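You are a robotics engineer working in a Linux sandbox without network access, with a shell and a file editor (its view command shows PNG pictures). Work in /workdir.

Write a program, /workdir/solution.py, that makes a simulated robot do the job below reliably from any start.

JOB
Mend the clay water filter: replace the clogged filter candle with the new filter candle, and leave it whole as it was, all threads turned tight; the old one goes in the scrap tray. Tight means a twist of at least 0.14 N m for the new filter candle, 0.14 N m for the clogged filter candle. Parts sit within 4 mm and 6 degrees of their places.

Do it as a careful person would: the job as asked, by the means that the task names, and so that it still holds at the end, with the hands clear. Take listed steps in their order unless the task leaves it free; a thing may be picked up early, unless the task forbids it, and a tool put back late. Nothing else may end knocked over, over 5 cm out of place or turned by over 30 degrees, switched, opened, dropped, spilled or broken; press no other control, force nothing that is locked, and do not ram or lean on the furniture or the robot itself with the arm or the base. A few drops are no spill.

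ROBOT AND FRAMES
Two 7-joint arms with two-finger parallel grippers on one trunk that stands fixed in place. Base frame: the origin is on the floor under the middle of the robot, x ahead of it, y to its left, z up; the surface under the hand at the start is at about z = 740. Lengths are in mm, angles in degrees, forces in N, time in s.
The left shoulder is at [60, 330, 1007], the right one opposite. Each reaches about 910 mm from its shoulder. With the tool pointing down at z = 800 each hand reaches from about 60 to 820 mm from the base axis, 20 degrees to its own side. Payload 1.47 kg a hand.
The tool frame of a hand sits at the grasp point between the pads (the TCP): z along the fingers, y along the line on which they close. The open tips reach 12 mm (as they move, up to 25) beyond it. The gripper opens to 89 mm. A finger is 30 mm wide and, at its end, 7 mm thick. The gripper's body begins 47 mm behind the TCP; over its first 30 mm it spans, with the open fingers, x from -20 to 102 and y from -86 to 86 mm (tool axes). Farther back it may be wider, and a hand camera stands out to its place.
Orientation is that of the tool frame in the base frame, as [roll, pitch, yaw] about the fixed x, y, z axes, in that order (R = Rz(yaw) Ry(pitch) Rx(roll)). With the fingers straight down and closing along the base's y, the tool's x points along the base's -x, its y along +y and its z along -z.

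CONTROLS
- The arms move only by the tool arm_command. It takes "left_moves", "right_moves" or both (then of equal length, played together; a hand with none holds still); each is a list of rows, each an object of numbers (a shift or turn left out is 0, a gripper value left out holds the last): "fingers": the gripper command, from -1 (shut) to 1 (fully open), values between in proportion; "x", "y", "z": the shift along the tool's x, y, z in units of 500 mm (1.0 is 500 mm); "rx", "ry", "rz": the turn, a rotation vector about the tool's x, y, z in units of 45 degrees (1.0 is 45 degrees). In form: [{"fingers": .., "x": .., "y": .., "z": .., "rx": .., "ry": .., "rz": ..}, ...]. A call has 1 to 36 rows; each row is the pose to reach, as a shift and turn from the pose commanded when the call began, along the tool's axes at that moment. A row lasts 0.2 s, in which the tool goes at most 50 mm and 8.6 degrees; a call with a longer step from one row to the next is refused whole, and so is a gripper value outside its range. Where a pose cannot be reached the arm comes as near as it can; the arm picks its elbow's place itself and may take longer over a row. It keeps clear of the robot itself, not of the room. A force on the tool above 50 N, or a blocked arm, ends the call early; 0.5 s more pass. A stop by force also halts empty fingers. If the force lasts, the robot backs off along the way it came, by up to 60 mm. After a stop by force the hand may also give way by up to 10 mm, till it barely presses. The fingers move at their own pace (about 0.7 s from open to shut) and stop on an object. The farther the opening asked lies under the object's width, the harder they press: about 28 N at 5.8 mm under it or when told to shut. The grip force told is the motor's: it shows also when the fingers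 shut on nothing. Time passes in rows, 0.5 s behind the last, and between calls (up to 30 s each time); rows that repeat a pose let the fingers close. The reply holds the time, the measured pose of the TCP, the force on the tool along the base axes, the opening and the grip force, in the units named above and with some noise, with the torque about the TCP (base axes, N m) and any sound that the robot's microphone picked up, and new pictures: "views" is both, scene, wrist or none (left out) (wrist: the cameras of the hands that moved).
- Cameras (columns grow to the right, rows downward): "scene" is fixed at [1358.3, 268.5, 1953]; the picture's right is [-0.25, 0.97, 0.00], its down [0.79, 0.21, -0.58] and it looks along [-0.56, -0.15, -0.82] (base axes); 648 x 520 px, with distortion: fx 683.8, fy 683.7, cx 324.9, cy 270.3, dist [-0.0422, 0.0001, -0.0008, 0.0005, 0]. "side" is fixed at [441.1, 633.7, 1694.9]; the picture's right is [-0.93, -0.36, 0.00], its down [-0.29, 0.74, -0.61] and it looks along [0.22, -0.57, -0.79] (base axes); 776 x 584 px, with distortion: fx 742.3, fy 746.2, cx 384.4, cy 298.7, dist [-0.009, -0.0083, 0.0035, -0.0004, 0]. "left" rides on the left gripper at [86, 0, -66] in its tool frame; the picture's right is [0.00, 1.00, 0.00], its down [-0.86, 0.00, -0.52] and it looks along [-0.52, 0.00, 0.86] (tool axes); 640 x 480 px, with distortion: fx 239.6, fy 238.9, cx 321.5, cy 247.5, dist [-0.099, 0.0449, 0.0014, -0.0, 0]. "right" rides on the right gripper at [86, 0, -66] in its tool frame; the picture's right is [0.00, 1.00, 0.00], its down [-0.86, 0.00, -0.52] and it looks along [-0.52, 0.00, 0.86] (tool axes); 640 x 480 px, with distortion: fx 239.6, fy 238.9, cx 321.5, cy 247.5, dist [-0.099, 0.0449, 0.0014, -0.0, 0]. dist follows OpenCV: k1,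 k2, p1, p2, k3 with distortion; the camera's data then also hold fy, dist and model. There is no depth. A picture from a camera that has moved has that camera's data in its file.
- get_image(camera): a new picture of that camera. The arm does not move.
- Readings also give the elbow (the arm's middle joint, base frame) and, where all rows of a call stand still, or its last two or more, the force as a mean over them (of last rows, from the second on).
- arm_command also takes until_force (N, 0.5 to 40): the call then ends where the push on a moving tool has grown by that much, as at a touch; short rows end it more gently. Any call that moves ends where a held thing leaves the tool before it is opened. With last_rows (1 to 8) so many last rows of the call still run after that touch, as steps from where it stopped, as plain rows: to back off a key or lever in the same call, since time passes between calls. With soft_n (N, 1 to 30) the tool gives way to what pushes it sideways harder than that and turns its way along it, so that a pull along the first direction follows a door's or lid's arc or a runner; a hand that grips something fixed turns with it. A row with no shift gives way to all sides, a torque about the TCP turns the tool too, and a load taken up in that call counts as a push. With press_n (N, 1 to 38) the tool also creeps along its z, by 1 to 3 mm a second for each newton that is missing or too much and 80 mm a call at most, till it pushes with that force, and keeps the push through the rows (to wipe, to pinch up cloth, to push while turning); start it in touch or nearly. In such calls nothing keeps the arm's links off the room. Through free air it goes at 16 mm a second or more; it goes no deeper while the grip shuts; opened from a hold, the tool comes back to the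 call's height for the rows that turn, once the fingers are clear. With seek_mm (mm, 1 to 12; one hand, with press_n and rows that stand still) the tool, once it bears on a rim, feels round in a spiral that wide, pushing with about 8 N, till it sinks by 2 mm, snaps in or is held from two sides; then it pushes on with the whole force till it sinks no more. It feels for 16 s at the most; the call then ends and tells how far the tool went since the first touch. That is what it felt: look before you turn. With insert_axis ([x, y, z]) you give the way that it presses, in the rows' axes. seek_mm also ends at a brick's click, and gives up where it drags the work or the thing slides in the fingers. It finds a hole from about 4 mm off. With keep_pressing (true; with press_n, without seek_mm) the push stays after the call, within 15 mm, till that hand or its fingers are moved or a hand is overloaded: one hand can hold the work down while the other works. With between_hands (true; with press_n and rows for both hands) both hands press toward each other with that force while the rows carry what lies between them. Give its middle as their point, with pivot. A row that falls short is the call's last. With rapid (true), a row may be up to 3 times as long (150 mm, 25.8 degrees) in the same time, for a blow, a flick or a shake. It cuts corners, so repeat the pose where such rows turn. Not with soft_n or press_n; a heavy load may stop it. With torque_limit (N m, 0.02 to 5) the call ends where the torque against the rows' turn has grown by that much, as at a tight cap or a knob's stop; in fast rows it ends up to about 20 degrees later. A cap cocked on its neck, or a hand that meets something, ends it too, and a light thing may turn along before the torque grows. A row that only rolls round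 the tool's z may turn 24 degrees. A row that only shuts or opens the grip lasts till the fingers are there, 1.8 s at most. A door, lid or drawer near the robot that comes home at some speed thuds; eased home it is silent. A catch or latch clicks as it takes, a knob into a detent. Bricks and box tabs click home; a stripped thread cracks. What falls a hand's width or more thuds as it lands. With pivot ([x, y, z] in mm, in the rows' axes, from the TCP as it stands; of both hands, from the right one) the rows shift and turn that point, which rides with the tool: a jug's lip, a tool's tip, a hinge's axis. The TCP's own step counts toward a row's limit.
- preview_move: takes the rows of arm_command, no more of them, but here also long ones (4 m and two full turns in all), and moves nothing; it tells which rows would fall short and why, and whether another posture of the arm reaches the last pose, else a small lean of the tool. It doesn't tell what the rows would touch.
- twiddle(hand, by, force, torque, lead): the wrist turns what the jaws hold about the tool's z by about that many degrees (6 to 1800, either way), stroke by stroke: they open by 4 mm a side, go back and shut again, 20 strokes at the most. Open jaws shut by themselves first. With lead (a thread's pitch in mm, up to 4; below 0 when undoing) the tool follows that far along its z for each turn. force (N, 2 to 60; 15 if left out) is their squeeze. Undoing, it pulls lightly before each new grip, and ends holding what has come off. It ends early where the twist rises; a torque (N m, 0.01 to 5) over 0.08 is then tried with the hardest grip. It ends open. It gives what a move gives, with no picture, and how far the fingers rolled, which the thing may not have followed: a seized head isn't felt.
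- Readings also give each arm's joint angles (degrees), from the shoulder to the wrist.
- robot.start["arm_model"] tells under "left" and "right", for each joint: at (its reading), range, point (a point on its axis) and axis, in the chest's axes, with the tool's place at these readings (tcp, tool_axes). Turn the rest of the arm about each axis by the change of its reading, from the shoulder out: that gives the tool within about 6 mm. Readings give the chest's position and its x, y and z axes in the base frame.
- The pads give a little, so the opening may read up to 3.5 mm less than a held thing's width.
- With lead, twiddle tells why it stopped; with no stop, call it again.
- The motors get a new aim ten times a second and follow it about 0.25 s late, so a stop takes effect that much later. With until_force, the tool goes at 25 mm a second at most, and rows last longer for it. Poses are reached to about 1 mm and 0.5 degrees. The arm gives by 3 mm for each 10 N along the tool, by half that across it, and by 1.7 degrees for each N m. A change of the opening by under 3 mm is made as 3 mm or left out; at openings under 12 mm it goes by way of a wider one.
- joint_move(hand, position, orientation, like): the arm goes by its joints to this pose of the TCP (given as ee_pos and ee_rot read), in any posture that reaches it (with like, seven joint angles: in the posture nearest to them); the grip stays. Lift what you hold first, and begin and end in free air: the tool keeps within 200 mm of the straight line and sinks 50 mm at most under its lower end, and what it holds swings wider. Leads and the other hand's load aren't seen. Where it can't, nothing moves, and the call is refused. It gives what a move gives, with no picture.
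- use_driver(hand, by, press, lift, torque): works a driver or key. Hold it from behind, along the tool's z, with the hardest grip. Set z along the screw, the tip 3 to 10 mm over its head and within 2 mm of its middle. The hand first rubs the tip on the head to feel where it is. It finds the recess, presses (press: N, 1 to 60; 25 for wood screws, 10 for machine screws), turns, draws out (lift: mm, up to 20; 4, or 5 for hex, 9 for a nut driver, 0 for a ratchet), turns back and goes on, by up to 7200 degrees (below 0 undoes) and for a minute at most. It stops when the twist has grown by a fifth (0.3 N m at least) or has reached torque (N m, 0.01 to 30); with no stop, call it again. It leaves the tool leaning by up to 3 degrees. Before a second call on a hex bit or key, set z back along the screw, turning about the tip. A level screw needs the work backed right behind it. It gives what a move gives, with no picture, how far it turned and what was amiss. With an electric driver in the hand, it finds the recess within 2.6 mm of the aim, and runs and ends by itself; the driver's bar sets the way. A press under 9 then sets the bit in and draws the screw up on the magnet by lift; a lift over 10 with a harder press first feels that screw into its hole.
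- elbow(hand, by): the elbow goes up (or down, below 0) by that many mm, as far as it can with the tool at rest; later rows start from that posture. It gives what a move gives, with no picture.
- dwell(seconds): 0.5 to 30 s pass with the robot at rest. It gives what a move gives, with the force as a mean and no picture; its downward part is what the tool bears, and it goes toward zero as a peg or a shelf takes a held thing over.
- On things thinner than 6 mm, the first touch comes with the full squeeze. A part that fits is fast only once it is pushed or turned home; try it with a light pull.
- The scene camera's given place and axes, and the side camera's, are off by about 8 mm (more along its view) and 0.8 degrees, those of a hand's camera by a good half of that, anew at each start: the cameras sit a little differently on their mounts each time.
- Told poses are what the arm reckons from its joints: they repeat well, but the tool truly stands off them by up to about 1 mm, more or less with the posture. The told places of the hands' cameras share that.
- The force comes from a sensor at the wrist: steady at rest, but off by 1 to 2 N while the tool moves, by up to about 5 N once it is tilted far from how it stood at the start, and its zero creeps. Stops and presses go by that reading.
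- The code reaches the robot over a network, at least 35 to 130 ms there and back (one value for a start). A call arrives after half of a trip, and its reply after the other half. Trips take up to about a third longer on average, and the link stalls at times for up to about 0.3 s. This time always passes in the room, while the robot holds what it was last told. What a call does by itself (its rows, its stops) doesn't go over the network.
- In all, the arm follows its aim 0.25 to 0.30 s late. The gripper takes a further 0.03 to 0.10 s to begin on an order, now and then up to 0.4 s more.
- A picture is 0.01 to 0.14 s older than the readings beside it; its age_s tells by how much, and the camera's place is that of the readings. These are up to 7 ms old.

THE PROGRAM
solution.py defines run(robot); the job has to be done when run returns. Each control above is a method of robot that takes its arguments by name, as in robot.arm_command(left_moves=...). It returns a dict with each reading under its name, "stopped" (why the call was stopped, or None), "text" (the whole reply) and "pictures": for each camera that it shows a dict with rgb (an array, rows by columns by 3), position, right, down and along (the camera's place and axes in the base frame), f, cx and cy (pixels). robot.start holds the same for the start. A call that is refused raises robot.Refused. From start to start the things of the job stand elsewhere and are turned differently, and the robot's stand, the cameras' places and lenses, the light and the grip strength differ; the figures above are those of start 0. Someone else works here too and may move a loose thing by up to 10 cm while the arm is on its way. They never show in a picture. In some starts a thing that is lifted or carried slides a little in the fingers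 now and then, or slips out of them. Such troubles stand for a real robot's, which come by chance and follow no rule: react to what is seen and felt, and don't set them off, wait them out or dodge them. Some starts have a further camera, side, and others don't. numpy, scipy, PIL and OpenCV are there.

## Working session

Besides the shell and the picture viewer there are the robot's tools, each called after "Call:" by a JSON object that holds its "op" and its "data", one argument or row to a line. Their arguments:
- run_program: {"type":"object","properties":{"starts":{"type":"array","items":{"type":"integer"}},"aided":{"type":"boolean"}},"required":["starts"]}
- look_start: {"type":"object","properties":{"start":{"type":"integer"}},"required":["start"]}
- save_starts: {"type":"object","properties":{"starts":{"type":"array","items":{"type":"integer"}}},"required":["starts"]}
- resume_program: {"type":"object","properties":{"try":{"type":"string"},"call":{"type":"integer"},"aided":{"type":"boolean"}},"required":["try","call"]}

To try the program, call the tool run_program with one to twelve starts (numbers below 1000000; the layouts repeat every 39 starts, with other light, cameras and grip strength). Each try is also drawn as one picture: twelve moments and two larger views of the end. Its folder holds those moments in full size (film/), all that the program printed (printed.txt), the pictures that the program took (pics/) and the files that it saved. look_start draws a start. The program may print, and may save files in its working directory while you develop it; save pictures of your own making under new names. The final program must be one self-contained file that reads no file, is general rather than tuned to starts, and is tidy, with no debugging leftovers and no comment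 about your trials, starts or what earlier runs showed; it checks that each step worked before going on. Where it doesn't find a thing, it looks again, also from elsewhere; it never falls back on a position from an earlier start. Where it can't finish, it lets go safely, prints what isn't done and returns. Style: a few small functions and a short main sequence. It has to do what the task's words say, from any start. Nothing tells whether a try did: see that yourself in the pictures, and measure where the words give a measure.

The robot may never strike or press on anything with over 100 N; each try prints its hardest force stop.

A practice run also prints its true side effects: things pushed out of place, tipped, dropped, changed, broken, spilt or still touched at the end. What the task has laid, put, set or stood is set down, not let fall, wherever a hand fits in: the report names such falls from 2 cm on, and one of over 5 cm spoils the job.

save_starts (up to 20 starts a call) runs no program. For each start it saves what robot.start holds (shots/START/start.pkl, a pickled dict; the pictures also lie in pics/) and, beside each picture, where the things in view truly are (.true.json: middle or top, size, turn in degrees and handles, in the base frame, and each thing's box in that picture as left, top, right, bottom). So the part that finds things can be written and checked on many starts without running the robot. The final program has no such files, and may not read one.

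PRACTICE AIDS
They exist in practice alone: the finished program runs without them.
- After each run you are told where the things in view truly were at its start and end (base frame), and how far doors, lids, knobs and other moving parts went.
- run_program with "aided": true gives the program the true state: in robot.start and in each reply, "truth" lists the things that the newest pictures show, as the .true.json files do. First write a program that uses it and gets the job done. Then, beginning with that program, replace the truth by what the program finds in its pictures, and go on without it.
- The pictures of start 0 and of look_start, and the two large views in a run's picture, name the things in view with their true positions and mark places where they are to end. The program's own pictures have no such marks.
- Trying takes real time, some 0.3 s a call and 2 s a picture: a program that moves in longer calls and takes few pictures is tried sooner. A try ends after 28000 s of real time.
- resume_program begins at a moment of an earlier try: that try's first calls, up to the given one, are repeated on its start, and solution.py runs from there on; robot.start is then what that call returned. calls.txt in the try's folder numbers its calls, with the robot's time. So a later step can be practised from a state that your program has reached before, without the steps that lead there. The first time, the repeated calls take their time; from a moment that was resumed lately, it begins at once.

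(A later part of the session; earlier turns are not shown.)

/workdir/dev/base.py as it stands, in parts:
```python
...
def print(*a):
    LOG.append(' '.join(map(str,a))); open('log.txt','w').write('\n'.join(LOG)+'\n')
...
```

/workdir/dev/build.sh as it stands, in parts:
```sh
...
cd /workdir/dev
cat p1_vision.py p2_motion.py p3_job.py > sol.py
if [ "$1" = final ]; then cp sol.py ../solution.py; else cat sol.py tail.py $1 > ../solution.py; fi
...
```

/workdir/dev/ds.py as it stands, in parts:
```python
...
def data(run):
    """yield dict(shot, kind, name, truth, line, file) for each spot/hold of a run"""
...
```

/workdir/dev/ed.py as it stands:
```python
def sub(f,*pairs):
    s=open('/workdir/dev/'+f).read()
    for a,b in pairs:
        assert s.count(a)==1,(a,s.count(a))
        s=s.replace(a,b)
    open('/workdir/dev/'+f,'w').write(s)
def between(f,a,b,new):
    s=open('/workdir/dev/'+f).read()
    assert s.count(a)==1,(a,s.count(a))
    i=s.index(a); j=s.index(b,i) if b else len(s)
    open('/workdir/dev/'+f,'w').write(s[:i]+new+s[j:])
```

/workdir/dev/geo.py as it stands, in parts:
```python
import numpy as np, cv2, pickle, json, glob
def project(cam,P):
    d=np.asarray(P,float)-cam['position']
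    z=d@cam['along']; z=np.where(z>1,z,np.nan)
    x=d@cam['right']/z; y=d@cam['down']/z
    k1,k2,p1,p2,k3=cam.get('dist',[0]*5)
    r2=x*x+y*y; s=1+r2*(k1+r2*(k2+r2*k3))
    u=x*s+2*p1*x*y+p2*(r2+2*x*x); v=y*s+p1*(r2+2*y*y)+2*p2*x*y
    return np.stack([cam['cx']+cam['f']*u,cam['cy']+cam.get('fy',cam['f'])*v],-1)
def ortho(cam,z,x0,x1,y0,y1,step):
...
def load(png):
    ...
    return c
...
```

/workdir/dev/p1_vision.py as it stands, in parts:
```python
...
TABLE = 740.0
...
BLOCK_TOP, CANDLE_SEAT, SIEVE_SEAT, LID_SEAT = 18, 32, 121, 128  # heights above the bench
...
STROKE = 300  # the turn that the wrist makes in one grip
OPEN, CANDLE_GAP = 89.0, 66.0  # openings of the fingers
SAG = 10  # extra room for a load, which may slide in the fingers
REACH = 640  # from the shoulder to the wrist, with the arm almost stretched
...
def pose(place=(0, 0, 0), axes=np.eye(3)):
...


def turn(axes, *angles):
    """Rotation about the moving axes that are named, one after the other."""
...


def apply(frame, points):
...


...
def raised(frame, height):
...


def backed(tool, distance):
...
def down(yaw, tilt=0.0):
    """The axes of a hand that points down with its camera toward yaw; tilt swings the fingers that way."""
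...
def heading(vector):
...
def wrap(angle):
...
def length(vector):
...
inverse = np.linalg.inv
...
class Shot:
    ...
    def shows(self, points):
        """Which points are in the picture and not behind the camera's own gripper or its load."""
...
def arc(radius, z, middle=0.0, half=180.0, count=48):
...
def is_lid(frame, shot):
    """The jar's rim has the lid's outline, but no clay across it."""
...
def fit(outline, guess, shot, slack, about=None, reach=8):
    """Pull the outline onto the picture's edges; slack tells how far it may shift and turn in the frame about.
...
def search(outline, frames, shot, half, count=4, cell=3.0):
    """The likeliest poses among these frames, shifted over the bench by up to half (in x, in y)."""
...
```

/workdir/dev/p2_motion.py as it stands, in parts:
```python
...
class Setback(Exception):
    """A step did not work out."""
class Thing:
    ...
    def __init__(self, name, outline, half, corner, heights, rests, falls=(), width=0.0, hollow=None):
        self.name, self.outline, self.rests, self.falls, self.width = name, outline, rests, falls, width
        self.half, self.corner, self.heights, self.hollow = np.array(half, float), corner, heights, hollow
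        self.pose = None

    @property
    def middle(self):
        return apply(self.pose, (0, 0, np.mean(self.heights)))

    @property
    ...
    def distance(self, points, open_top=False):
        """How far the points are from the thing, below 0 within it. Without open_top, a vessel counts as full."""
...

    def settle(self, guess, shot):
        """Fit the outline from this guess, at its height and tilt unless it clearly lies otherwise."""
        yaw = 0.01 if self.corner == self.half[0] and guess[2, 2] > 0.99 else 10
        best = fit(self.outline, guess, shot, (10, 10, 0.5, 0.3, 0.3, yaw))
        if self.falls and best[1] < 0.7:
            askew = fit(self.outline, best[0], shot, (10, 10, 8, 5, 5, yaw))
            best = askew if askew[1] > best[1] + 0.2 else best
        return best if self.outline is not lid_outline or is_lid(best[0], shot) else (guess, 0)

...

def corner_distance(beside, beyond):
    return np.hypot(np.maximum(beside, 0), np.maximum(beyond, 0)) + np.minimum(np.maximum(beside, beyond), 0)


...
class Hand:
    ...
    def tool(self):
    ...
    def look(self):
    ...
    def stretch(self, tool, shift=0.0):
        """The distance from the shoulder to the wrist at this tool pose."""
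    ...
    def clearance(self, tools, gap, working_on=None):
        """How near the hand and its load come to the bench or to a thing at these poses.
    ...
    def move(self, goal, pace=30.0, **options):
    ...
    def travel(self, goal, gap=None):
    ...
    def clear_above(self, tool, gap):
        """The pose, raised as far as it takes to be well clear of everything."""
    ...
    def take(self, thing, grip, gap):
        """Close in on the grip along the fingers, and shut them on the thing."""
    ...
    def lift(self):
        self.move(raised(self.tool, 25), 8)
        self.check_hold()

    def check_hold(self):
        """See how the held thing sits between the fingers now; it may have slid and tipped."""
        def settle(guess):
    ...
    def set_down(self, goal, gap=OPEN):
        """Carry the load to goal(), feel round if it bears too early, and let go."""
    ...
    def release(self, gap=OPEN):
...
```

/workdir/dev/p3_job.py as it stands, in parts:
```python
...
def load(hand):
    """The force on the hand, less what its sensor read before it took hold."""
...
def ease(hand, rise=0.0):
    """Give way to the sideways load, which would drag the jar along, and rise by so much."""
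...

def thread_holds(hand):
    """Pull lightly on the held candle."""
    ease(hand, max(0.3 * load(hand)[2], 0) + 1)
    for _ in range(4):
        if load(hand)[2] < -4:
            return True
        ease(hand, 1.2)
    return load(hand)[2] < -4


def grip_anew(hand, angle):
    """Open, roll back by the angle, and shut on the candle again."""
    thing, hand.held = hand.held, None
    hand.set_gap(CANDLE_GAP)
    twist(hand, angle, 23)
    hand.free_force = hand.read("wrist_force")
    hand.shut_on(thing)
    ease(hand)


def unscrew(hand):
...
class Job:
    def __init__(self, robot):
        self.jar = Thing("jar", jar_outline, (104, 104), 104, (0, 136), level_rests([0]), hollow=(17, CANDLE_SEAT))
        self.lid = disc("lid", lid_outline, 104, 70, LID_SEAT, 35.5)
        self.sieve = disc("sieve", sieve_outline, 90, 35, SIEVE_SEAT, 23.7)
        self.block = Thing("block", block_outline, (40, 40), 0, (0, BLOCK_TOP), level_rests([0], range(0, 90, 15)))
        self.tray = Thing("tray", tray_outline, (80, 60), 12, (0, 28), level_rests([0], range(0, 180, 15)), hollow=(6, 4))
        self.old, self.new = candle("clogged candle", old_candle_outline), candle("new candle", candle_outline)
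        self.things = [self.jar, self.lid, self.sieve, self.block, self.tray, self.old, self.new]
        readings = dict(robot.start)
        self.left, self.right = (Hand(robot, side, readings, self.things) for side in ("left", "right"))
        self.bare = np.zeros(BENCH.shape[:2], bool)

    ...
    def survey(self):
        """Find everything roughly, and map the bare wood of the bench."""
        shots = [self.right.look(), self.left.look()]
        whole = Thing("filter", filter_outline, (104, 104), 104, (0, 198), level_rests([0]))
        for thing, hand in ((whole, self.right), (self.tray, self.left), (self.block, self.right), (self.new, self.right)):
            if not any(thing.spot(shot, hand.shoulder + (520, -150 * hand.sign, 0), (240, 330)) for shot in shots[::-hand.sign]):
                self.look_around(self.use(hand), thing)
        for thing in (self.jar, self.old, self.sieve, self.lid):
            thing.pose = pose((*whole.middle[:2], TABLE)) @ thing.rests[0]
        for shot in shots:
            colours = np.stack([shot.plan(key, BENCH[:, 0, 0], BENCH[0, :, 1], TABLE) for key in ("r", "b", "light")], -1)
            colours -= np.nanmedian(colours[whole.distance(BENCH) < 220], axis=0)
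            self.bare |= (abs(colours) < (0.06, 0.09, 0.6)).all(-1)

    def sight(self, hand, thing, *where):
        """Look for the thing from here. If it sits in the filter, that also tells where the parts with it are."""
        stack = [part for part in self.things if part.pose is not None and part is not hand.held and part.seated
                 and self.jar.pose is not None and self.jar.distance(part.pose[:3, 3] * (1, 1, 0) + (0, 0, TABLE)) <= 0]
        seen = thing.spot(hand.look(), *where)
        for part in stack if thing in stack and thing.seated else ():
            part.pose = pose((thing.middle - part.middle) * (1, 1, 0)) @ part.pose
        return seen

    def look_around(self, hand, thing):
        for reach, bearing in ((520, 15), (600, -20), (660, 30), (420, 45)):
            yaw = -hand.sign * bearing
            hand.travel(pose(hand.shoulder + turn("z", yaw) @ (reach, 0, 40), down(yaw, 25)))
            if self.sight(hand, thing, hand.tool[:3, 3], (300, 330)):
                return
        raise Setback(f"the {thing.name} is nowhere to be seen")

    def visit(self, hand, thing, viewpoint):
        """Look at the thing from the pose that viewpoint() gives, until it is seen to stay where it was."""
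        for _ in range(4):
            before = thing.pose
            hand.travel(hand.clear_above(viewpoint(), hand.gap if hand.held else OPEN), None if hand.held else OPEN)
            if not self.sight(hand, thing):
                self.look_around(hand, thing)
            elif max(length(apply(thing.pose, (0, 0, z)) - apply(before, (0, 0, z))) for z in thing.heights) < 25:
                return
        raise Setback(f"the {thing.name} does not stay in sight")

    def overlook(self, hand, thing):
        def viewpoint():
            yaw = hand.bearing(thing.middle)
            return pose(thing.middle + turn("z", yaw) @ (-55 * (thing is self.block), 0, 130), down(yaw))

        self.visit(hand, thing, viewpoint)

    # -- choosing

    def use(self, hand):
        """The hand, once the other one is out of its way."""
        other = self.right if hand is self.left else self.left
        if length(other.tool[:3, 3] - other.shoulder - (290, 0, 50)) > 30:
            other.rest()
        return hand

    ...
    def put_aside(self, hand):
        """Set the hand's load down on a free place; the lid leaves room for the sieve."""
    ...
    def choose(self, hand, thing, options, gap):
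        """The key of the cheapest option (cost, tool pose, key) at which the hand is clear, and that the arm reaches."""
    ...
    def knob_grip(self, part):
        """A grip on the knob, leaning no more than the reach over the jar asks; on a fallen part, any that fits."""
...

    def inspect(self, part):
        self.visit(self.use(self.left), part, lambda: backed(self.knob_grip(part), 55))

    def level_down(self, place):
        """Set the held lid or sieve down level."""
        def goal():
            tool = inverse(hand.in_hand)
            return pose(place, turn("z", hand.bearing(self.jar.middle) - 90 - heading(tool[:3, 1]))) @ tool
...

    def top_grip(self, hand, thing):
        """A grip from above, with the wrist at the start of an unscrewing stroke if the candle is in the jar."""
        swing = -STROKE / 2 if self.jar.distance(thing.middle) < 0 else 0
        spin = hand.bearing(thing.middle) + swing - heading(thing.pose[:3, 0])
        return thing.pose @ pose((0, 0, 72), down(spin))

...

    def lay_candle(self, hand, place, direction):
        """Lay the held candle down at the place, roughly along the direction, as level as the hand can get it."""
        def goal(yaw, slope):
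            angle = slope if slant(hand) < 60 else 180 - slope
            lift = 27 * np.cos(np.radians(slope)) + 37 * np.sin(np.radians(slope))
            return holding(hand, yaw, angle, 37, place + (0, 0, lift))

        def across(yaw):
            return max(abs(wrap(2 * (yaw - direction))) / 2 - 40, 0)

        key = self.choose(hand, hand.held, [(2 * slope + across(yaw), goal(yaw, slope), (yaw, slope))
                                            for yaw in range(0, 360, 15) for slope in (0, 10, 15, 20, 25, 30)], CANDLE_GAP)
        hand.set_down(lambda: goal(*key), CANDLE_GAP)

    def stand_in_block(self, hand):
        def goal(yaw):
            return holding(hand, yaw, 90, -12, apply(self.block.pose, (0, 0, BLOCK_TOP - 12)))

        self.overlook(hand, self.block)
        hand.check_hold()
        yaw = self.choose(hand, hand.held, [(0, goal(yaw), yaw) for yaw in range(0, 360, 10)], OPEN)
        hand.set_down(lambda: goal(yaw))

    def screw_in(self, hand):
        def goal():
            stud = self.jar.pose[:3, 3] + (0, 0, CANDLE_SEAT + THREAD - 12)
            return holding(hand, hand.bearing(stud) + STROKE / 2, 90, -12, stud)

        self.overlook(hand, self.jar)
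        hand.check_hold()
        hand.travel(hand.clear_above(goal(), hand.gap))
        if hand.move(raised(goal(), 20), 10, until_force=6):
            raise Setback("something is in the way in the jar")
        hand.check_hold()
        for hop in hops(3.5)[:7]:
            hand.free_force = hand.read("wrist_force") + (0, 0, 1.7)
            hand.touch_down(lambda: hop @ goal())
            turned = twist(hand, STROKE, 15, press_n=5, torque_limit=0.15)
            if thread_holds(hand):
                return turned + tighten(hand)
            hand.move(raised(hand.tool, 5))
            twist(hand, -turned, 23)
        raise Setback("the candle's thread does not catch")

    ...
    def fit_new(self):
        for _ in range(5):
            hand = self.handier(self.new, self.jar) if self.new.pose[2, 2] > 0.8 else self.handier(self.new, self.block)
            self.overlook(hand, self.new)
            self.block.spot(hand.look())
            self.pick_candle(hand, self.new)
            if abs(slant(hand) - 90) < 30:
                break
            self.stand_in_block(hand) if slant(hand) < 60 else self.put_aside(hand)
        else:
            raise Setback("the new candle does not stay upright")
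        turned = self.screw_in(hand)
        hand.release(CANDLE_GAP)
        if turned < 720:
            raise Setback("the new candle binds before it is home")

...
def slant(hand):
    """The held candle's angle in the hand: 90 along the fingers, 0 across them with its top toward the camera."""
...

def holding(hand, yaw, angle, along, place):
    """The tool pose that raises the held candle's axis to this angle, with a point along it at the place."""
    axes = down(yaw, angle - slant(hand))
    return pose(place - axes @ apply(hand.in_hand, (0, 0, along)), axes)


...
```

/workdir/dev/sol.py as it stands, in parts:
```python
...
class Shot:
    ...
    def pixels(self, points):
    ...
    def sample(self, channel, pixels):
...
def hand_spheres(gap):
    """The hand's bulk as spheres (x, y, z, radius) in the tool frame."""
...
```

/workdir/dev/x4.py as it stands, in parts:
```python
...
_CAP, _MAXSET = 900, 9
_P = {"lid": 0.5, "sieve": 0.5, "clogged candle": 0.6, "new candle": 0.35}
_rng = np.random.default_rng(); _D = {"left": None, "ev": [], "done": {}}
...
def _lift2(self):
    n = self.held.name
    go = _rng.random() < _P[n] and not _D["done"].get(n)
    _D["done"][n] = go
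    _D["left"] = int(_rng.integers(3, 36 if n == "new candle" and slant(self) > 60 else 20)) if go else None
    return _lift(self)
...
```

View /workdir/dev/z.png

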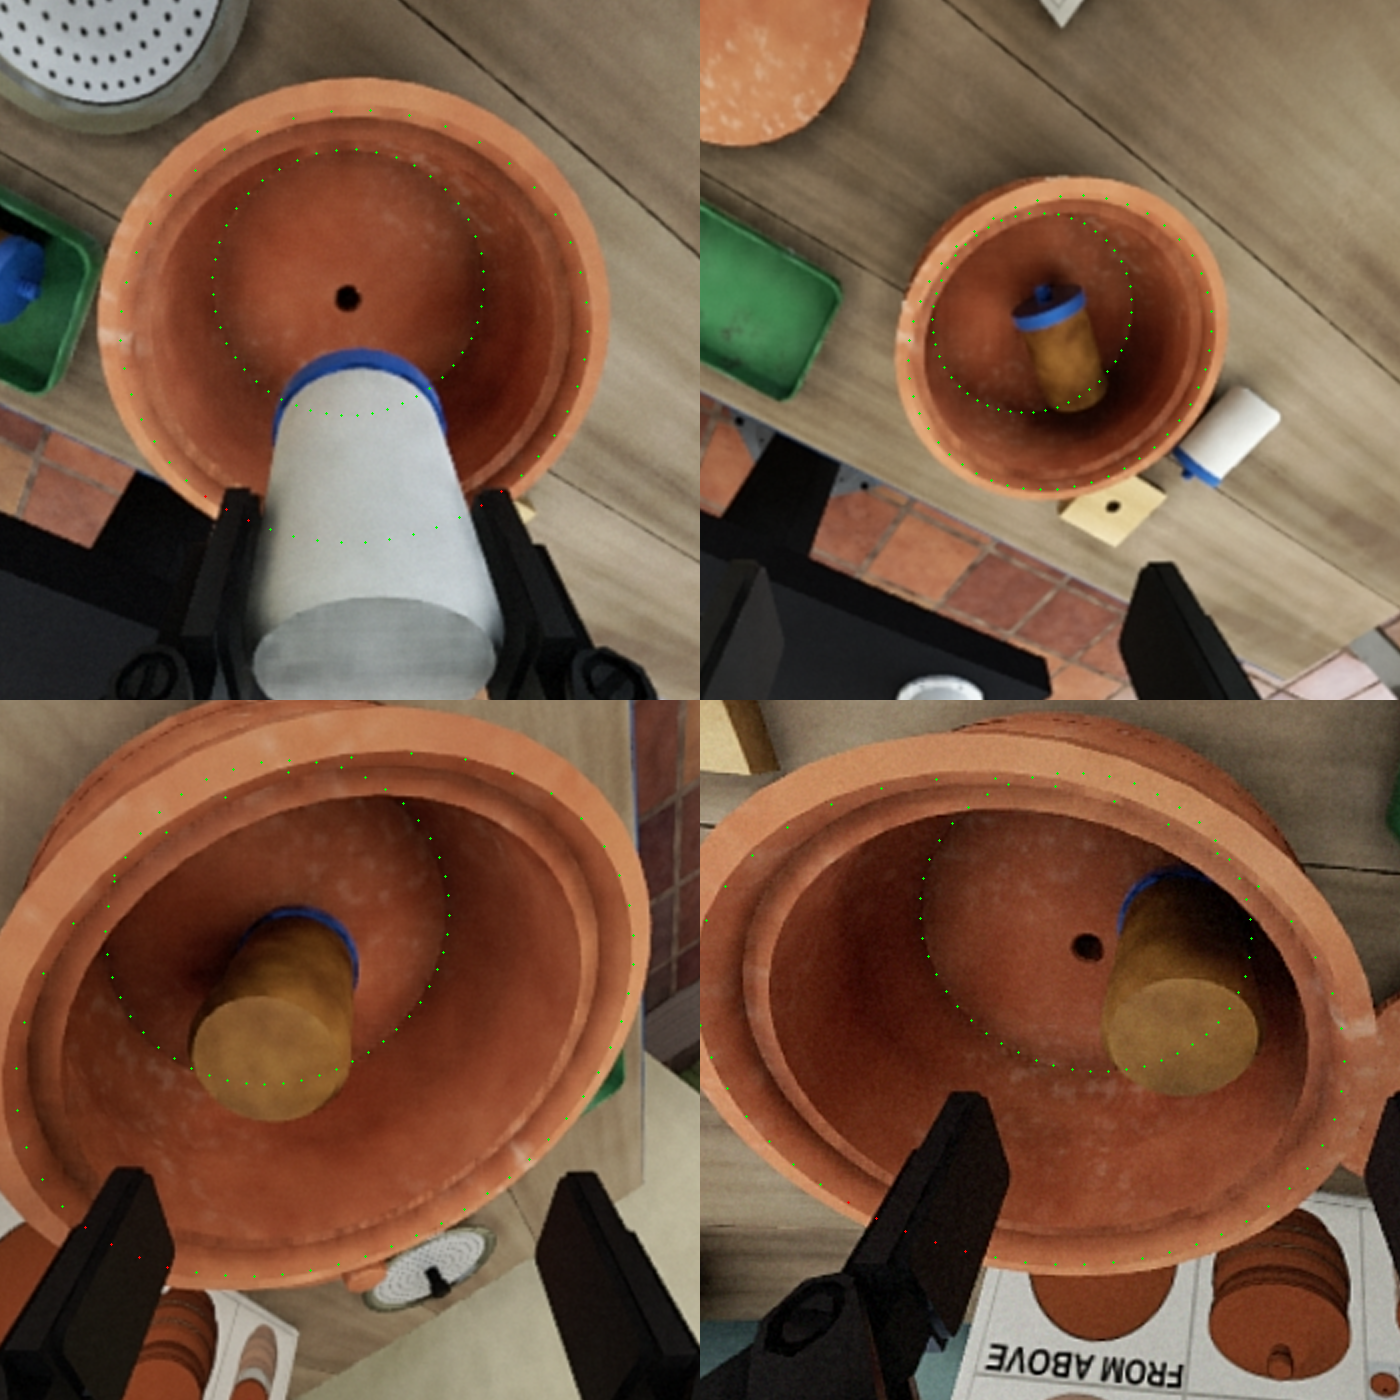

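```bash
cd /workdir/dev; cat > ch2.py <<'E'
from ed import *
between('p2_motion.py','    def settle(self, guess, shot):','def corner_distance','''    def rate(self, guess, shot, askew, others):
        """Fit the outline from this guess, keeping its height and tilt unless askew. Gives the pose and its rating."""
        yaw = 0.01 if self.corner == self.half[0] and guess[2, 2] > 0.99 else 10
        found, share = fit(self.outline, guess, shot, (10, 10, 8, 5, 5, yaw) if askew else (10, 10, 0.5, 0.3, 0.3, yaw))
        rim = apply(found, arc(self.corner - 8, 10))
        sunk = askew and min([rim[:, 2].min() - TABLE] + [other.distance(rim, True).min() for other in others]) < -5
        mistaken = self.outline is lid_outline and not is_lid(found, shot)
        return found, 0 if sunk or mistaken else share - 0.15 * askew

    def spot(self, shot, others=(), around=None, half=(130, 130)):
        """Update the pose from this picture, searching if the thing has moved or fallen. Tells whether it shows."""
        def best():
            return max(fits, key=lambda result: result[1], default=(None, 0))

        place, fits = pose((*(self.middle if around is None else around)[:2], TABLE)), []
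        rests, falls = ([place @ frame for frame in frames] for frames in (self.rests, self.falls))
        if self.pose is not None and around is None:
            nearest = min(rests, key=lambda rest: length(apply(rest - self.pose, self.ends)).sum())
            fits.append(self.rate(nearest if falls else self.pose, shot, False, others))
        if best()[1] < 0.7:
            fits += [self.rate(guess, shot, False, others) for guess in search(self.outline, rests, shot, half)]
        if best()[1] < 0.7 and falls:
            guesses = [best()[0]] + search(self.outline, falls, shot, half, 6)
            fits += [self.rate(guess, shot, True, others) for guess in [self.pose] * (self.pose is not None) + guesses]
        if best()[1] > 0.5:
            self.pose = best()[0]
        return best()[1] > 0.5


''')
sub('p2_motion.py',('''        self.pose = None

    @property
    def middle(self):
        return apply(self.pose, (0, 0, np.mean(self.heights)))
''','''        self.ends, self.pose = np.outer(heights, (0, 0, 1)), None

    @property
    def middle(self):
        return apply(self.pose, self.ends.mean(0))
'''),
('''        self.move(raised(self.tool, 25), 8)
        self.check_hold()
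''','''        if self.move(raised(self.tool, 25), 5, until_force=11):
            caught = self.held
            self.release()
            raise Setback(f"the {caught.name} is caught on something")
        self.check_hold()
'''))
between('p3_job.py','def thread_holds(hand):','def grip_anew','''def thread_holds(hand):
    """Pull lightly on the held candle, until it either resists or comes up."""
    height = hand.tool[2, 3]
    for _ in range(15):
        ease(hand, 1.2 + max(0.3 * load(hand)[2], 0))
        if load(hand)[2] < -4:
            break
        if hand.tool[2, 3] > height + 3.5:
            return False
    return True


''')
sub('p3_job.py',('thing.spot(shot, hand.shoulder + (520','thing.spot(shot, (), hand.shoulder + (520'),
('hollow=(17, CANDLE_SEAT)','hollow=(19, CANDLE_SEAT)'),
('''max(length(apply(thing.pose, (0, 0, z)) - apply(before, (0, 0, z))) for z in thing.heights) < 25''','length(apply(thing.pose - before, thing.ends)).max() < 25'),
('''    def inspect(self, part):
        self.visit(self.use(self.left), part, lambda: backed(self.knob_grip(part), 55))
''','''    def inspect(self, part):
        """Look at the lid or the sieve from just before its grip; at a fallen one, first from above."""
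        hand = self.use(self.left)
        self.visit(hand, part, lambda: backed(self.knob_grip(part), 55) if part.tilt < 8 else above(hand, part))
        if part.tilt >= 8:
            self.visit(hand, part, lambda: backed(self.knob_grip(part), 55))
'''),
('self.block.spot(hand.look())','self.sight(hand, self.block)'))
between('p3_job.py','    def sight(self','    def look_around(self','''    def sight(self, hand, thing, *where):
        """Look for the thing from here. If it sits in the filter, that also tells where the parts with it are."""
        known = [other for other in self.things if other.pose is not None and other is not hand.held]
        stack = [part for part in known if self.jar in known and part.seated and length((part.middle - self.jar.middle)[:2]) < 20]
        seen = thing.spot(hand.look(), [self.jar] * (self.jar in known and thing is not self.jar), *where)
        for part in stack if thing in stack and thing.seated else ():
            part.pose = pose((thing.middle - part.middle) * (1, 1, 0)) @ part.pose
        return seen

''')
between('p3_job.py','    def overlook(self','    # -- choosing','''    def overlook(self, hand, thing):
        self.visit(hand, thing, lambda: above(hand, thing, 55 * (thing is self.block)))

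''')
between('p3_job.py','    def top_grip(self','    def lay_candle(self','''    def in_thread(self, thing):
        return thing.tilt < 8 and length(thing.pose[:3, 3] - apply(self.jar.pose, (0, 0, CANDLE_SEAT))) < 15

    def candle_grip(self, hand, thing):
        """The best grip on a candle as it stands or lies; in its thread, with the wrist ready to unscrew it."""
        bearing, axis = hand.bearing(thing.middle), thing.pose[:3, 2]
        if self.in_thread(thing):
            return thing.pose @ pose((0, 0, 72), down(bearing - STROKE / 2 - heading(thing.pose[:3, 0])))
        frame = pose(thing.pose[:3, 3], turn("zyz", heading(axis), thing.tilt, (bearing - heading(axis)) * (thing.tilt < 8)))
        options = []
        for (angle, cost), spin in product(SLANTS.items(), range(0, 360, 15)):
            axes = down(spin, 90 - angle)
            turned = frame[:3, :3] @ axes
            cost += np.degrees(np.arccos(np.clip(-turned[2, 2], -1, 1))) / 10 + abs(wrap(heading(turned[:, 0]) - bearing)) / 300
            for along, short in product((58, 50, 35, 25), (5, 10, 15)) if turned[2, 2] < -0.65 else ():
                grip = backed(frame @ pose((0, 0, along + 9 * axes[2, 2] ** 4), axes), short)
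                options.append((cost + short / 3 + (58 - along) ** 2 / 100, grip))
        best, least = None, np.inf
        for cost, grip in sorted(options, key=lambda option: option[0]):
            if cost < least and hand.stretch(raised(grip, 30)) < REACH:
                way = [grip, backed(grip, 35), raised(backed(grip, 35), 40)]
                room = min(hand.clearance(way, CANDLE_GAP, thing), hand.clearance([grip], thing.width, thing))
                if room > 0.5 and (cost := cost + 6 * max(4 - room, 0)) < least:
                    best, least = grip, cost
        if best is None:
            raise Setback(f"there is no room to grip the {thing.name}")
        return best

    def pick_candle(self, hand, thing):
        def viewpoint():
            loose_in_jar = self.jar.distance(thing.middle) < 0 and not self.in_thread(thing)
            return above(hand, self.jar) if loose_in_jar else raised(self.candle_grip(hand, thing), 60)

        self.visit(hand, thing, viewpoint)
        threaded = self.in_thread(thing)
        hand.take(thing, self.candle_grip(hand, thing), CANDLE_GAP)
        if threaded:
            unscrew(hand)
        hand.lift()

''')
between('p3_job.py','    def lay_candle(self','    def stand_in_block(self','''    def lay_candle(self, hand, place, direction):
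        """Lay the held candle down at the place, roughly along the direction, as level as the hand can get it."""
        def goal(yaw, angle):
            lift = 27 * abs(np.cos(np.radians(angle))) + 37 * np.sin(np.radians(angle))
            return holding(hand, yaw, angle, 37, place + (0, 0, lift))

        def cost(yaw, angle):
            return 2 * min(angle, 180 - angle) + max(abs(wrap(2 * (yaw - direction))) / 2 - 40, 0)

        ways = product(range(0, 360, 15), [a for s in (0, 10, 15, 20, 25, 30) for a in (s, 180 - s) if abs(a - slant(hand)) < 90])
        way = self.choose(hand, hand.held, [(cost(*way), goal(*way), way) for way in ways], CANDLE_GAP)
        hand.set_down(lambda: goal(*way), CANDLE_GAP)

''')
sub('p3_job.py',('''        self.overlook(hand, self.jar)
        hand.check_hold()
        hand.travel(hand.clear_above(goal(), hand.gap))
''','''        hand.travel(hand.clear_above(goal(), hand.gap))
'''),
('''            if abs(slant(hand) - 90) < 30:
                break
            self.stand_in_block(hand) if slant(hand) < 60 else self.put_aside(hand)
''','''            if in_line(hand):
                self.overlook(hand, self.jar)
                hand.check_hold()
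            if in_line(hand):
                break
            self.stand_in_block(hand) if 5 < slant(hand) < 140 else self.put_aside(hand)
'''),
('''def holding(hand''','''def in_line(hand):
    """Whether the held candle would turn about its own axis as the hand rolls."""
    return abs(slant(hand) - 90) < 5 and abs(apply(hand.in_hand, (0, 0, 72))[0]) < 5


def above(hand, thing, nearer=0):
    """A viewpoint over the thing, or so much nearer to the robot."""
    yaw = hand.bearing(thing.middle)
    return pose(thing.middle + turn("z", yaw) @ (-nearer, 0, 130), down(yaw))


def holding(hand'''),
('self.new.pose[2, 2] > 0.8','self.new.tilt < 35'))
sub('p1_vision.py',('SAG = 10','SLANTS = {90: 0, 20: 0, 10: 3, 45: 4, 70: 5, 110: 5, 135: 12, 0: 12, 160: 15, 180: 15, -12: 15, 192: 16}  # see slant: costs\nSAG = 10'))
E
python3 ch2.py; ./build.sh x4.py; cat > t24.py <<'E'
# grip feasibility for candles loose in the jar
from ds import *
import time,collections
class R:
    def __init__(s,n): s.start=pickle.load(open(f'/workdir/shots/{n}/start.pkl','rb'))
    def get_image(s,camera): return s.start
j=Job(R(18)); j.survey(); j.lid.pose=pose((680,300,740)); j.sieve.pose=pose((680,520,740)); j.jar.pose=pose((630,-50,740))
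rng=np.random.default_rng(0); res=collections.defaultdict(list)
for kind,tilt,z in(('lying',91.4,798.2),('lean',23,816),('stud',0,821),('steep',55,812)):
  while len(res[kind])<25:
    c=np.array([630,-50,z])+(*rng.uniform(-55,55,2),0); P=pose(c,turn('zy',rng.uniform(0,360),tilt))@pose((0,0,-37))
    pts=apply(P,np.vstack([arc(27,0),arc(25,83),arc(6,-12)])); 
    if length(pts[:,:2]-(630,-50)).max()>83: continue
    j.old.pose=P; h=j.left; t=time.time()
    try:
        g=j.candle_grip(h,j.old); h.in_hand=inverse(g)@P
        res[kind].append(f"d{length((c-(630,-50,0))[:2]):.0f}:a{slant(h):.0f}t{np.degrees(np.arccos(-g[2,2])):.0f}r{h.clearance([g],66,j.old):.0f}")
    except Setback: res[kind].append(f"d{length((c-(630,-50,0))[:2]):.0f}:NONE")
  print(kind,f'{time.time()-t:.1f}s',' '.join(res[kind]))
E
python3 t24.py; python3 mock.py 2>&1 | grep -A1 -E "^[0-9]" | paste - - | cut -c1-170 | head -40
```

```text
1073 sol.py
lying 0.3s d29:a-12t18r1 d28:a160t26r5 d24:a-12t11r3 d18:NONE d24:a-12t18r2 d25:a160t26r4 d18:NONE d21:a160t21r2 d35:a160t26r5 d24:a-12t18r1 d16:NONE d3:a-12t11r5 d27:NONE d36:NONE d8:a-12t11r5 d28:NONE d19:NONE d27:a160t21r1 d25:NONE d35:NONE d36:NONE d30:a-12t18r1 d33:NONE d30:a-12t11r4 d35:NONE
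lean 0.1s d45:a45t32r5 d39:a110t16r4 d14:a45t22r8 d47:NONE d38:a70t3r16 d41:a45t23r4 d15:a90t23r7 d28:a70t6r5 d4:a70t3r19 d46:a110t21r3 d34:a45t22r13 d35:a90t23r4 d39:a90t23r6 d42:NONE d39:a70t16r8 d38:a110t6r6 d18:a90t23r4 d44:a70t3r7 d42:a45t27r4 d39:a45t22r8 d52:a45t38r3 d32:a45t23r11 d45:a90t23r5 d13:a90t23r10 d52:a45t38r4
stud 0.0s d45:a70t20r7 d24:a90t0r7 d35:a90t0r7 d40:a90t0r5 d29:a70t20r14 d48:a90t0r6 d52:a90t0r7 d44:a90t0r4 d29:a70t20r19 d24:a70t20r22 d32:a70t20r8 d54:a70t20r5 d29:a90t0r7 d55:a90t0r3 d55:a90t0r4 d40:a90t0r4 d45:a90t0r7 d47:a70t20r5 d37:a70t20r11 d54:a90t0r4 d35:a70t20r8 d43:a90t0r4 d40:a90t0r8 d52:a70t20r4 d8:a90t0r18
steep 0.0s d36:a135t10r6 d35:a20t30r6 d37:a20t15r5 d30:a20t15r6 d17:a20t20r11 d23:a20t20r13 d5:a45t10r5 d37:a20t20r1 d38:a45t25r4 d27:a20t20r6 d17:a20t15r7 d36:a20t20r4 d36:a20t30r10 d25:a135t15r11 d17:a20t15r4 d22:a20t15r3 d14:a20t20r7 d20:a135t10r8 d13:a20t15r5 d15:a20t15r5 d39:a10t28r1 d12:a20t20r4 d32:a20t20r6 d31:a135t15r3 d31:a20t30r12
0 The filter is mended.	     312 134 39 j7 161 ['r:clo y60 t70 s422', 'r:new y100 t70 s461', 'r:new y3 t0 s567']
1 The filter is mended.	     300 132 39 j7 152 ['l:clo y60 t75 s395', 'r:new y120 t70 s482', 'r:new y9 t0 s548']
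2 The filter is mended.	     312 132 39 j7 156 ['r:clo y60 t70 s423', 'r:new y100 t70 s459', 'r:new y3 t0 s567']
3 The filter is mended.	     341 146 44 j7 174 ['r:clo y45 t70 s431', 'r:new y-15 t0 s546', 'r:new y100 t70 s459', 'r:new y3 t0 s567']
4 The filter is mended.	     312 134 39 j7 161 ['r:clo y60 t70 s460', 'r:new y100 t70 s462', 'r:new y7 t0 s590']
5 The filter is mended.	     305 133 39 j7 150 ['l:clo y-90 t75 s391', 'r:new y120 t70 s478', 'r:new y9 t0 s548']
6 The filter is mended.	     306 132 39 j7 151 ['l:clo y-90 t75 s437', 'r:new y100 t80 s460', 'r:new y7 t0 s590']
7 The filter is mended.	     302 133 39 j7 162 ['l:clo y270 t75 s413', 'r:new y120 t70 s471', 'l:new y-52 t0 s523']
8 The filter is mended.	     304 132 39 j7 161 ['r:clo y60 t70 s394', 'r:new y110 t70 s454', 'r:new y5 t0 s523']
9 The filter is mended.	     312 135 39 j7 154 ['l:clo y-75 t75 s347', 'r:new y90 t70 s457', 'r:new y13 t0 s576']
10 The filter is mended.	     307 133 39 j7 174 ['r:clo y60 t70 s433', 'r:new y80 t70 s452', 'r:new y9 t0 s548']
11 The filter is mended.	     309 133 39 j7 166 ['l:clo y270 t75 s413', 'r:new y130 t70 s473', 'l:new y-52 t0 s523']
12 The filter is mended.	     309 133 39 j7 161 ['l:clo y60 t75 s392', 'r:new y120 t70 s478', 'r:new y9 t0 s548']
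13 The filter is mended.	     308 133 39 j7 152 ['r:clo y60 t70 s432', 'r:new y100 t70 s482', 'r:new y9 t0 s548']
14 The filter is mended.	     308 135 39 j7 163 ['l:clo y-90 t75 s454', 'r:new y110 t70 s479', 'l:new y-50 t0 s567']
15 The filter is mended.	     323 143 44 j7 163 ['l:clo y270 t75 s393', 'r:new y0 t12 s470', 'r:new y120 t70 s476', 'r:new y9 t0 s548']
16 The filter is mended.	     300 131 39 j7 152 ['r:clo y60 t70 s434', 'r:new y120 t70 s479', 'r:new y9 t0 s548']
17 The filter is mended.	     309 134 39 j7 163 ['l:clo y60 t75 s394', 'r:new y120 t70 s477', 'r:new y9 t0 s548']
18 The filter is mended.	     301 131 39 j7 152 ['r:clo y60 t70 s356', 'r:new y110 t70 s471', 'r:new y0 t0 s501']
19 The filter is mended.	     301 133 39 j7 163 ['l:clo y-90 t75 s414', 'r:new y120 t70 s469', 'l:new y-52 t0 s523']
20 The filter is mended.	     343 145 44 j7 176 ['r:clo y60 t70 s453', 'r:new y150 t12 s516', 'r:new y90 t80 s480', 'r:new y1 t0 s611']
21 The filter is mended.	     343 146 44 j7 174 ['r:clo y60 t70 s389', 'r:new y150 t12 s541', 'r:new y90 t80 s456', 'r:new y-2 t0 s547']
22 The filter is mended.	     309 132 39 j7 158 ['r:clo y60 t70 s455', 'r:new y80 t80 s467', 'r:new y1 t0 s611']
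23 The filter is mended.	     312 134 39 j7 150 ['l:clo y255 t75 s456', 'r:new y120 t70 s477', 'r:new y9 t0 s548']
24 The filter is mended.	     318 135 39 j7 165 ['l:clo y60 t75 s393', 'r:new y120 t70 s485', 'r:new y9 t0 s548']
25 The filter is mended.	     340 145 44 j7 175 ['r:clo y60 t70 s422', 'r:new y0 t0 s525', 'r:new y100 t70 s458', 'r:new y3 t0 s567']
26 The filter is mended.	     317 135 39 j7 176 ['l:clo y60 t75 s393', 'r:new y90 t70 s453', 'r:new y9 t0 s548']
27 The filter is mended.	     302 131 39 j7 152 ['r:clo y60 t70 s422', 'r:new y100 t80 s476', 'r:new y3 t0 s567']
28 The filter is mended.	     304 133 39 j7 166 ['l:clo y-75 t75 s413', 'r:new y110 t70 s480', 'l:new y-45 t0 s547']
29 The filter is mended.	     308 135 39 j7 154 ['l:clo y60 t75 s356', 'r:new y120 t70 s468', 'l:new y-52 t0 s523']
30 The filter is mended.	     308 133 39 j7 151 ['l:clo y60 t75 s395', 'r:new y120 t70 s488', 'r:new y9 t0 s548']
31 The filter is mended.	     310 134 39 j7 161 ['l:clo y270 t75 s392', 'r:new y120 t70 s479', 'r:new y9 t0 s548']
32 The filter is mended.	     306 134 39 j7 160 ['l:clo y-75 t75 s387', 'r:new y100 t80 s456', 'l:new y-50 t0 s567']
33 The filter is mended.	     317 134 39 j7 161 ['r:clo y60 t70 s454', 'r:new y90 t70 s463', 'r:new y1 t0 s611']
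34 The filter is mended.	     315 134 39 j7 158 ['r:clo y60 t70 s421', 'r:new y90 t70 s473', 'r:new y3 t0 s567']
35 The filter is mended.	     312 133 39 j7 153 ['r:clo y60 t70 s424', 'r:new y80 t80 s460', 'r:new y-3 t0 s593']
36 The filter is mended.	     319 135 39 j7 157 ['r:clo y45 t70 s433', 'r:new y90 t70 s484', 'r:new y-3 t0 s593']
38 The filter is mended.	     304 132 39 j7 150 ['l:clo y-90 t75 s437', 'r:new y100 t80 s473', 'r:new y7 t0 s590']
```

```bash
cd /workdir/dev; cat > t25.py <<'E'
from ds import *
import sol,time,collections
class R:
    def __init__(s,n): s.start=pickle.load(open(f'/workdir/shots/{n}/start.pkl','rb'))
    def get_image(s,camera): return s.start
j=Job(R(18)); j.survey(); j.lid.pose=pose((680,300,740)); j.sieve.pose=pose((680,520,740)); j.jar.pose=pose((630,-50,740)); h=j.left
for lat,al in ((0,0),(15,0),(25,0),(35,0),(15,20),(15,-20),(25,15),(25,-15),(0,30),(0,-30)):
    P=pose((630+al,-50+lat,798.2),turn('y',91.4))@pose((0,0,-37)); j.old.pose=P; o=[]
    for gap in (66,58):
        best=(-99,)
        for ang in (-25,-18,-12,-6,0,10,20,160,170,180,186,192,198,205):
            for spin in range(0,360,5):
                ax=down(spin,90-ang)
                if (P[:3,:3]@ax)[2,2]>-0.75: continue
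                for along in (25,35,45,58):
                  for short in (10,15):
                    g=backed(P@pose((0,0,along),ax),short); S=hand_spheres(gap); d=j.jar.distance(apply(g,S[:,:3]),True)-S[:,3]
                    if d.min()>best[0]: best=(round(d.min(),1),ang,spin,along,short,np.round(S[d.argmin()]).tolist())
        o.append(best)
    print(lat,al,*o)
E
python3 t25.py | sed 's/np.float64//g'; cat > t26.py <<'E'
from ds import *
for run,c in (('013_start17',(580,0)),('013_start20',(680,-50)),('013_start21',(630,-100))):
  for d in data('../runs/'+run):
    if d['kind']=='spot' and d['name']=='jar':
        sh=d['shot']()
        # radial brightness profile at the ledge height, on the side towards and away from the camera
        for z in (136,122):
            rs=np.arange(74,106,1.0); a=np.radians(heading(sh.camera[:2,3]-c)+np.arange(-40,41,4))
            P=np.stack([c[0]+rs[:,None]*np.cos(a),c[1]+rs[:,None]*np.sin(a),np.full((len(rs),len(a)),740+z)],-1)
            v=sh.sample('light',sh.pixels(P)).mean(1); g=np.gradient(v); print(z,[(rs[i],round(g[i],2)) for i in range(1,len(rs)-1) if abs(g[i])>.04 and abs(g[i])>=max(abs(g[i-1]),abs(g[i+1]))])
        break
E
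python3 t26.py | sed 's/np.float[0-9]*//g'
```

```text
0 0 ((9.0), -18, 0, 58, 15, [0.0, 59.0, -60.0, 17.0]) ((12.1), -18, 0, 58, 15, [92.0, 6.0, -79.0, 26.0])
15 0 ((7.4), -18, 10, 58, 15, [0.0, -59.0, -60.0, 17.0]) ((9.3), -18, 10, 58, 15, [92.0, 6.0, -79.0, 26.0])
25 0 ((5.4), -18, 15, 58, 15, [0.0, -59.0, -60.0, 17.0]) ((6.6), -18, 15, 58, 15, [92.0, 6.0, -79.0, 26.0])
35 0 ((3.2), -18, 20, 45, 15, [0.0, -59.0, -60.0, 17.0]) ((5.4), -18, 20, 45, 15, [-42.0, -10.0, -84.0, 17.0])
15 20 ((8.4), -25, 15, 45, 15, [0.0, 59.0, -60.0, 17.0]) ((10.6), -25, 10, 45, 15, [0.0, -55.0, -60.0, 17.0])
15 -20 ((7.6), 160, 195, 25, 15, [0.0, -59.0, -60.0, 17.0]) ((10.9), 160, 190, 25, 15, [0.0, 55.0, -60.0, 17.0])
25 15 ((5.5), -25, 20, 58, 15, [-12.0, 36.0, 15.0, 4.0]) ((8.5), -18, 15, 35, 15, [0.0, -55.0, -60.0, 17.0])
25 -15 ((6.6), 160, 200, 25, 15, [-12.0, -36.0, 15.0, 4.0]) ((8.5), 160, 195, 25, 15, [0.0, 55.0, -60.0, 17.0])
0 30 ((9.0), -25, 0, 35, 10, [0.0, 59.0, -60.0, 17.0]) ((12.9), -25, 0, 35, 15, [-42.0, 10.0, -105.0, 17.0])
0 -30 ((8.9), 160, 180, 45, 10, [0.0, 59.0, -60.0, 17.0]) ((12.8), 160, 180, 35, 15, [0.0, 55.0, -60.0, 17.0])
136 [((84.0), (0.11)), ((88.0), (-0.05)), ((91.0), (0.24)), ((95.0), (0.08)), ((102.0), (-0.25))]
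122 [((85.0), (0.12)), ((88.0), (-0.05)), ((92.0), (0.24)), ((96.0), (0.07)), ((104.0), (-0.2))]
136 [((79.0), (0.05)), ((84.0), (0.08)), ((87.0), (-0.04)), ((91.0), (0.23)), ((95.0), (0.07)), ((102.0), (-0.18))]
122 [((79.0), (0.06)), ((85.0), (0.09)), ((88.0), (-0.04)), ((93.0), (0.22)), ((96.0), (0.06))]
136 [((81.0), (-0.04)), ((84.0), (0.2)), ((92.0), (0.19)), ((95.0), (0.11)), ((102.0), (-0.29))]
122 [((85.0), (0.2)), ((92.0), (0.24)), ((95.0), (0.09)), ((103.0), (-0.29))]
```

```bash
cd /workdir/dev; python3 - <<'E'
from ed import *
sub('p1_vision.py',('160: 15, 180: 15, -12: 15, 192: 16}','160: 15, 180: 15, -20: 15}'))
sub('p3_job.py',('product(SLANTS.items(), range(0, 360, 15))','product(SLANTS.items(), range(0, 360, 10))'),('(58, 50, 35, 25), (5, 10, 15)','(58, 48, 37, 25), (5, 10, 15)'))
sub('x4.py',('_P = {"lid": 0.5, "sieve": 0.5, "clogged candle": 0.6, "new candle": 0.35}','_P = {"lid": 0.5, "sieve": 0.5, "clogged candle": 0.7, "new candle": 0.3}'),
('_D["left"] = int(_rng.integers(3, 36 if n == "new candle" and slant(self) > 60 else 20)) if go else None','_D["left"] = int(_rng.integers(*((20, 40) if n == "new candle" and slant(self) > 60 else (4, 16)))) if go else None'))
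E
./build.sh x4.py; python3 t24.py | head -2
```

```text
1073 sol.py
lying 0.2s d29:a-20t27r5 d28:a160t24r1 d24:a160t24r2 d18:a-20t21r7 d24:NONE d25:NONE d18:NONE d21:a160t24r5 d35:a160t29r2 d24:a-20t21r4 d16:a-20t21r7 d3:a-20t19r5 d27:a0t10r1 d36:a-20t27r3 d8:a-20t19r5 d28:a-20t21r6 d19:a-20t21r1 d27:a160t24r6 d25:NONE d35:a-20t27r4 d36:NONE d30:a-20t27r1 d33:a-20t27r5 d30:a-20t19r4 d35:a-20t27r4
lean 0.1s d45:a45t34r5 d39:a90t23r5 d14:a45t22r8 d47:NONE d38:a70t3r16 d41:a45t24r5 d15:a90t23r5 d28:a70t8r8 d4:a70t3r19 d46:a110t21r3 d34:a45t22r13 d35:a90t23r4 d39:a90t23r4 d42:a45t24r1 d39:a70t15r6 d38:a110t8r6 d18:a90t23r6 d44:a70t3r7 d42:a45t30r4 d39:a45t22r8 d52:a45t38r3 d32:a45t23r8 d45:a90t23r5 d13:a90t23r7 d52:a45t38r4
```

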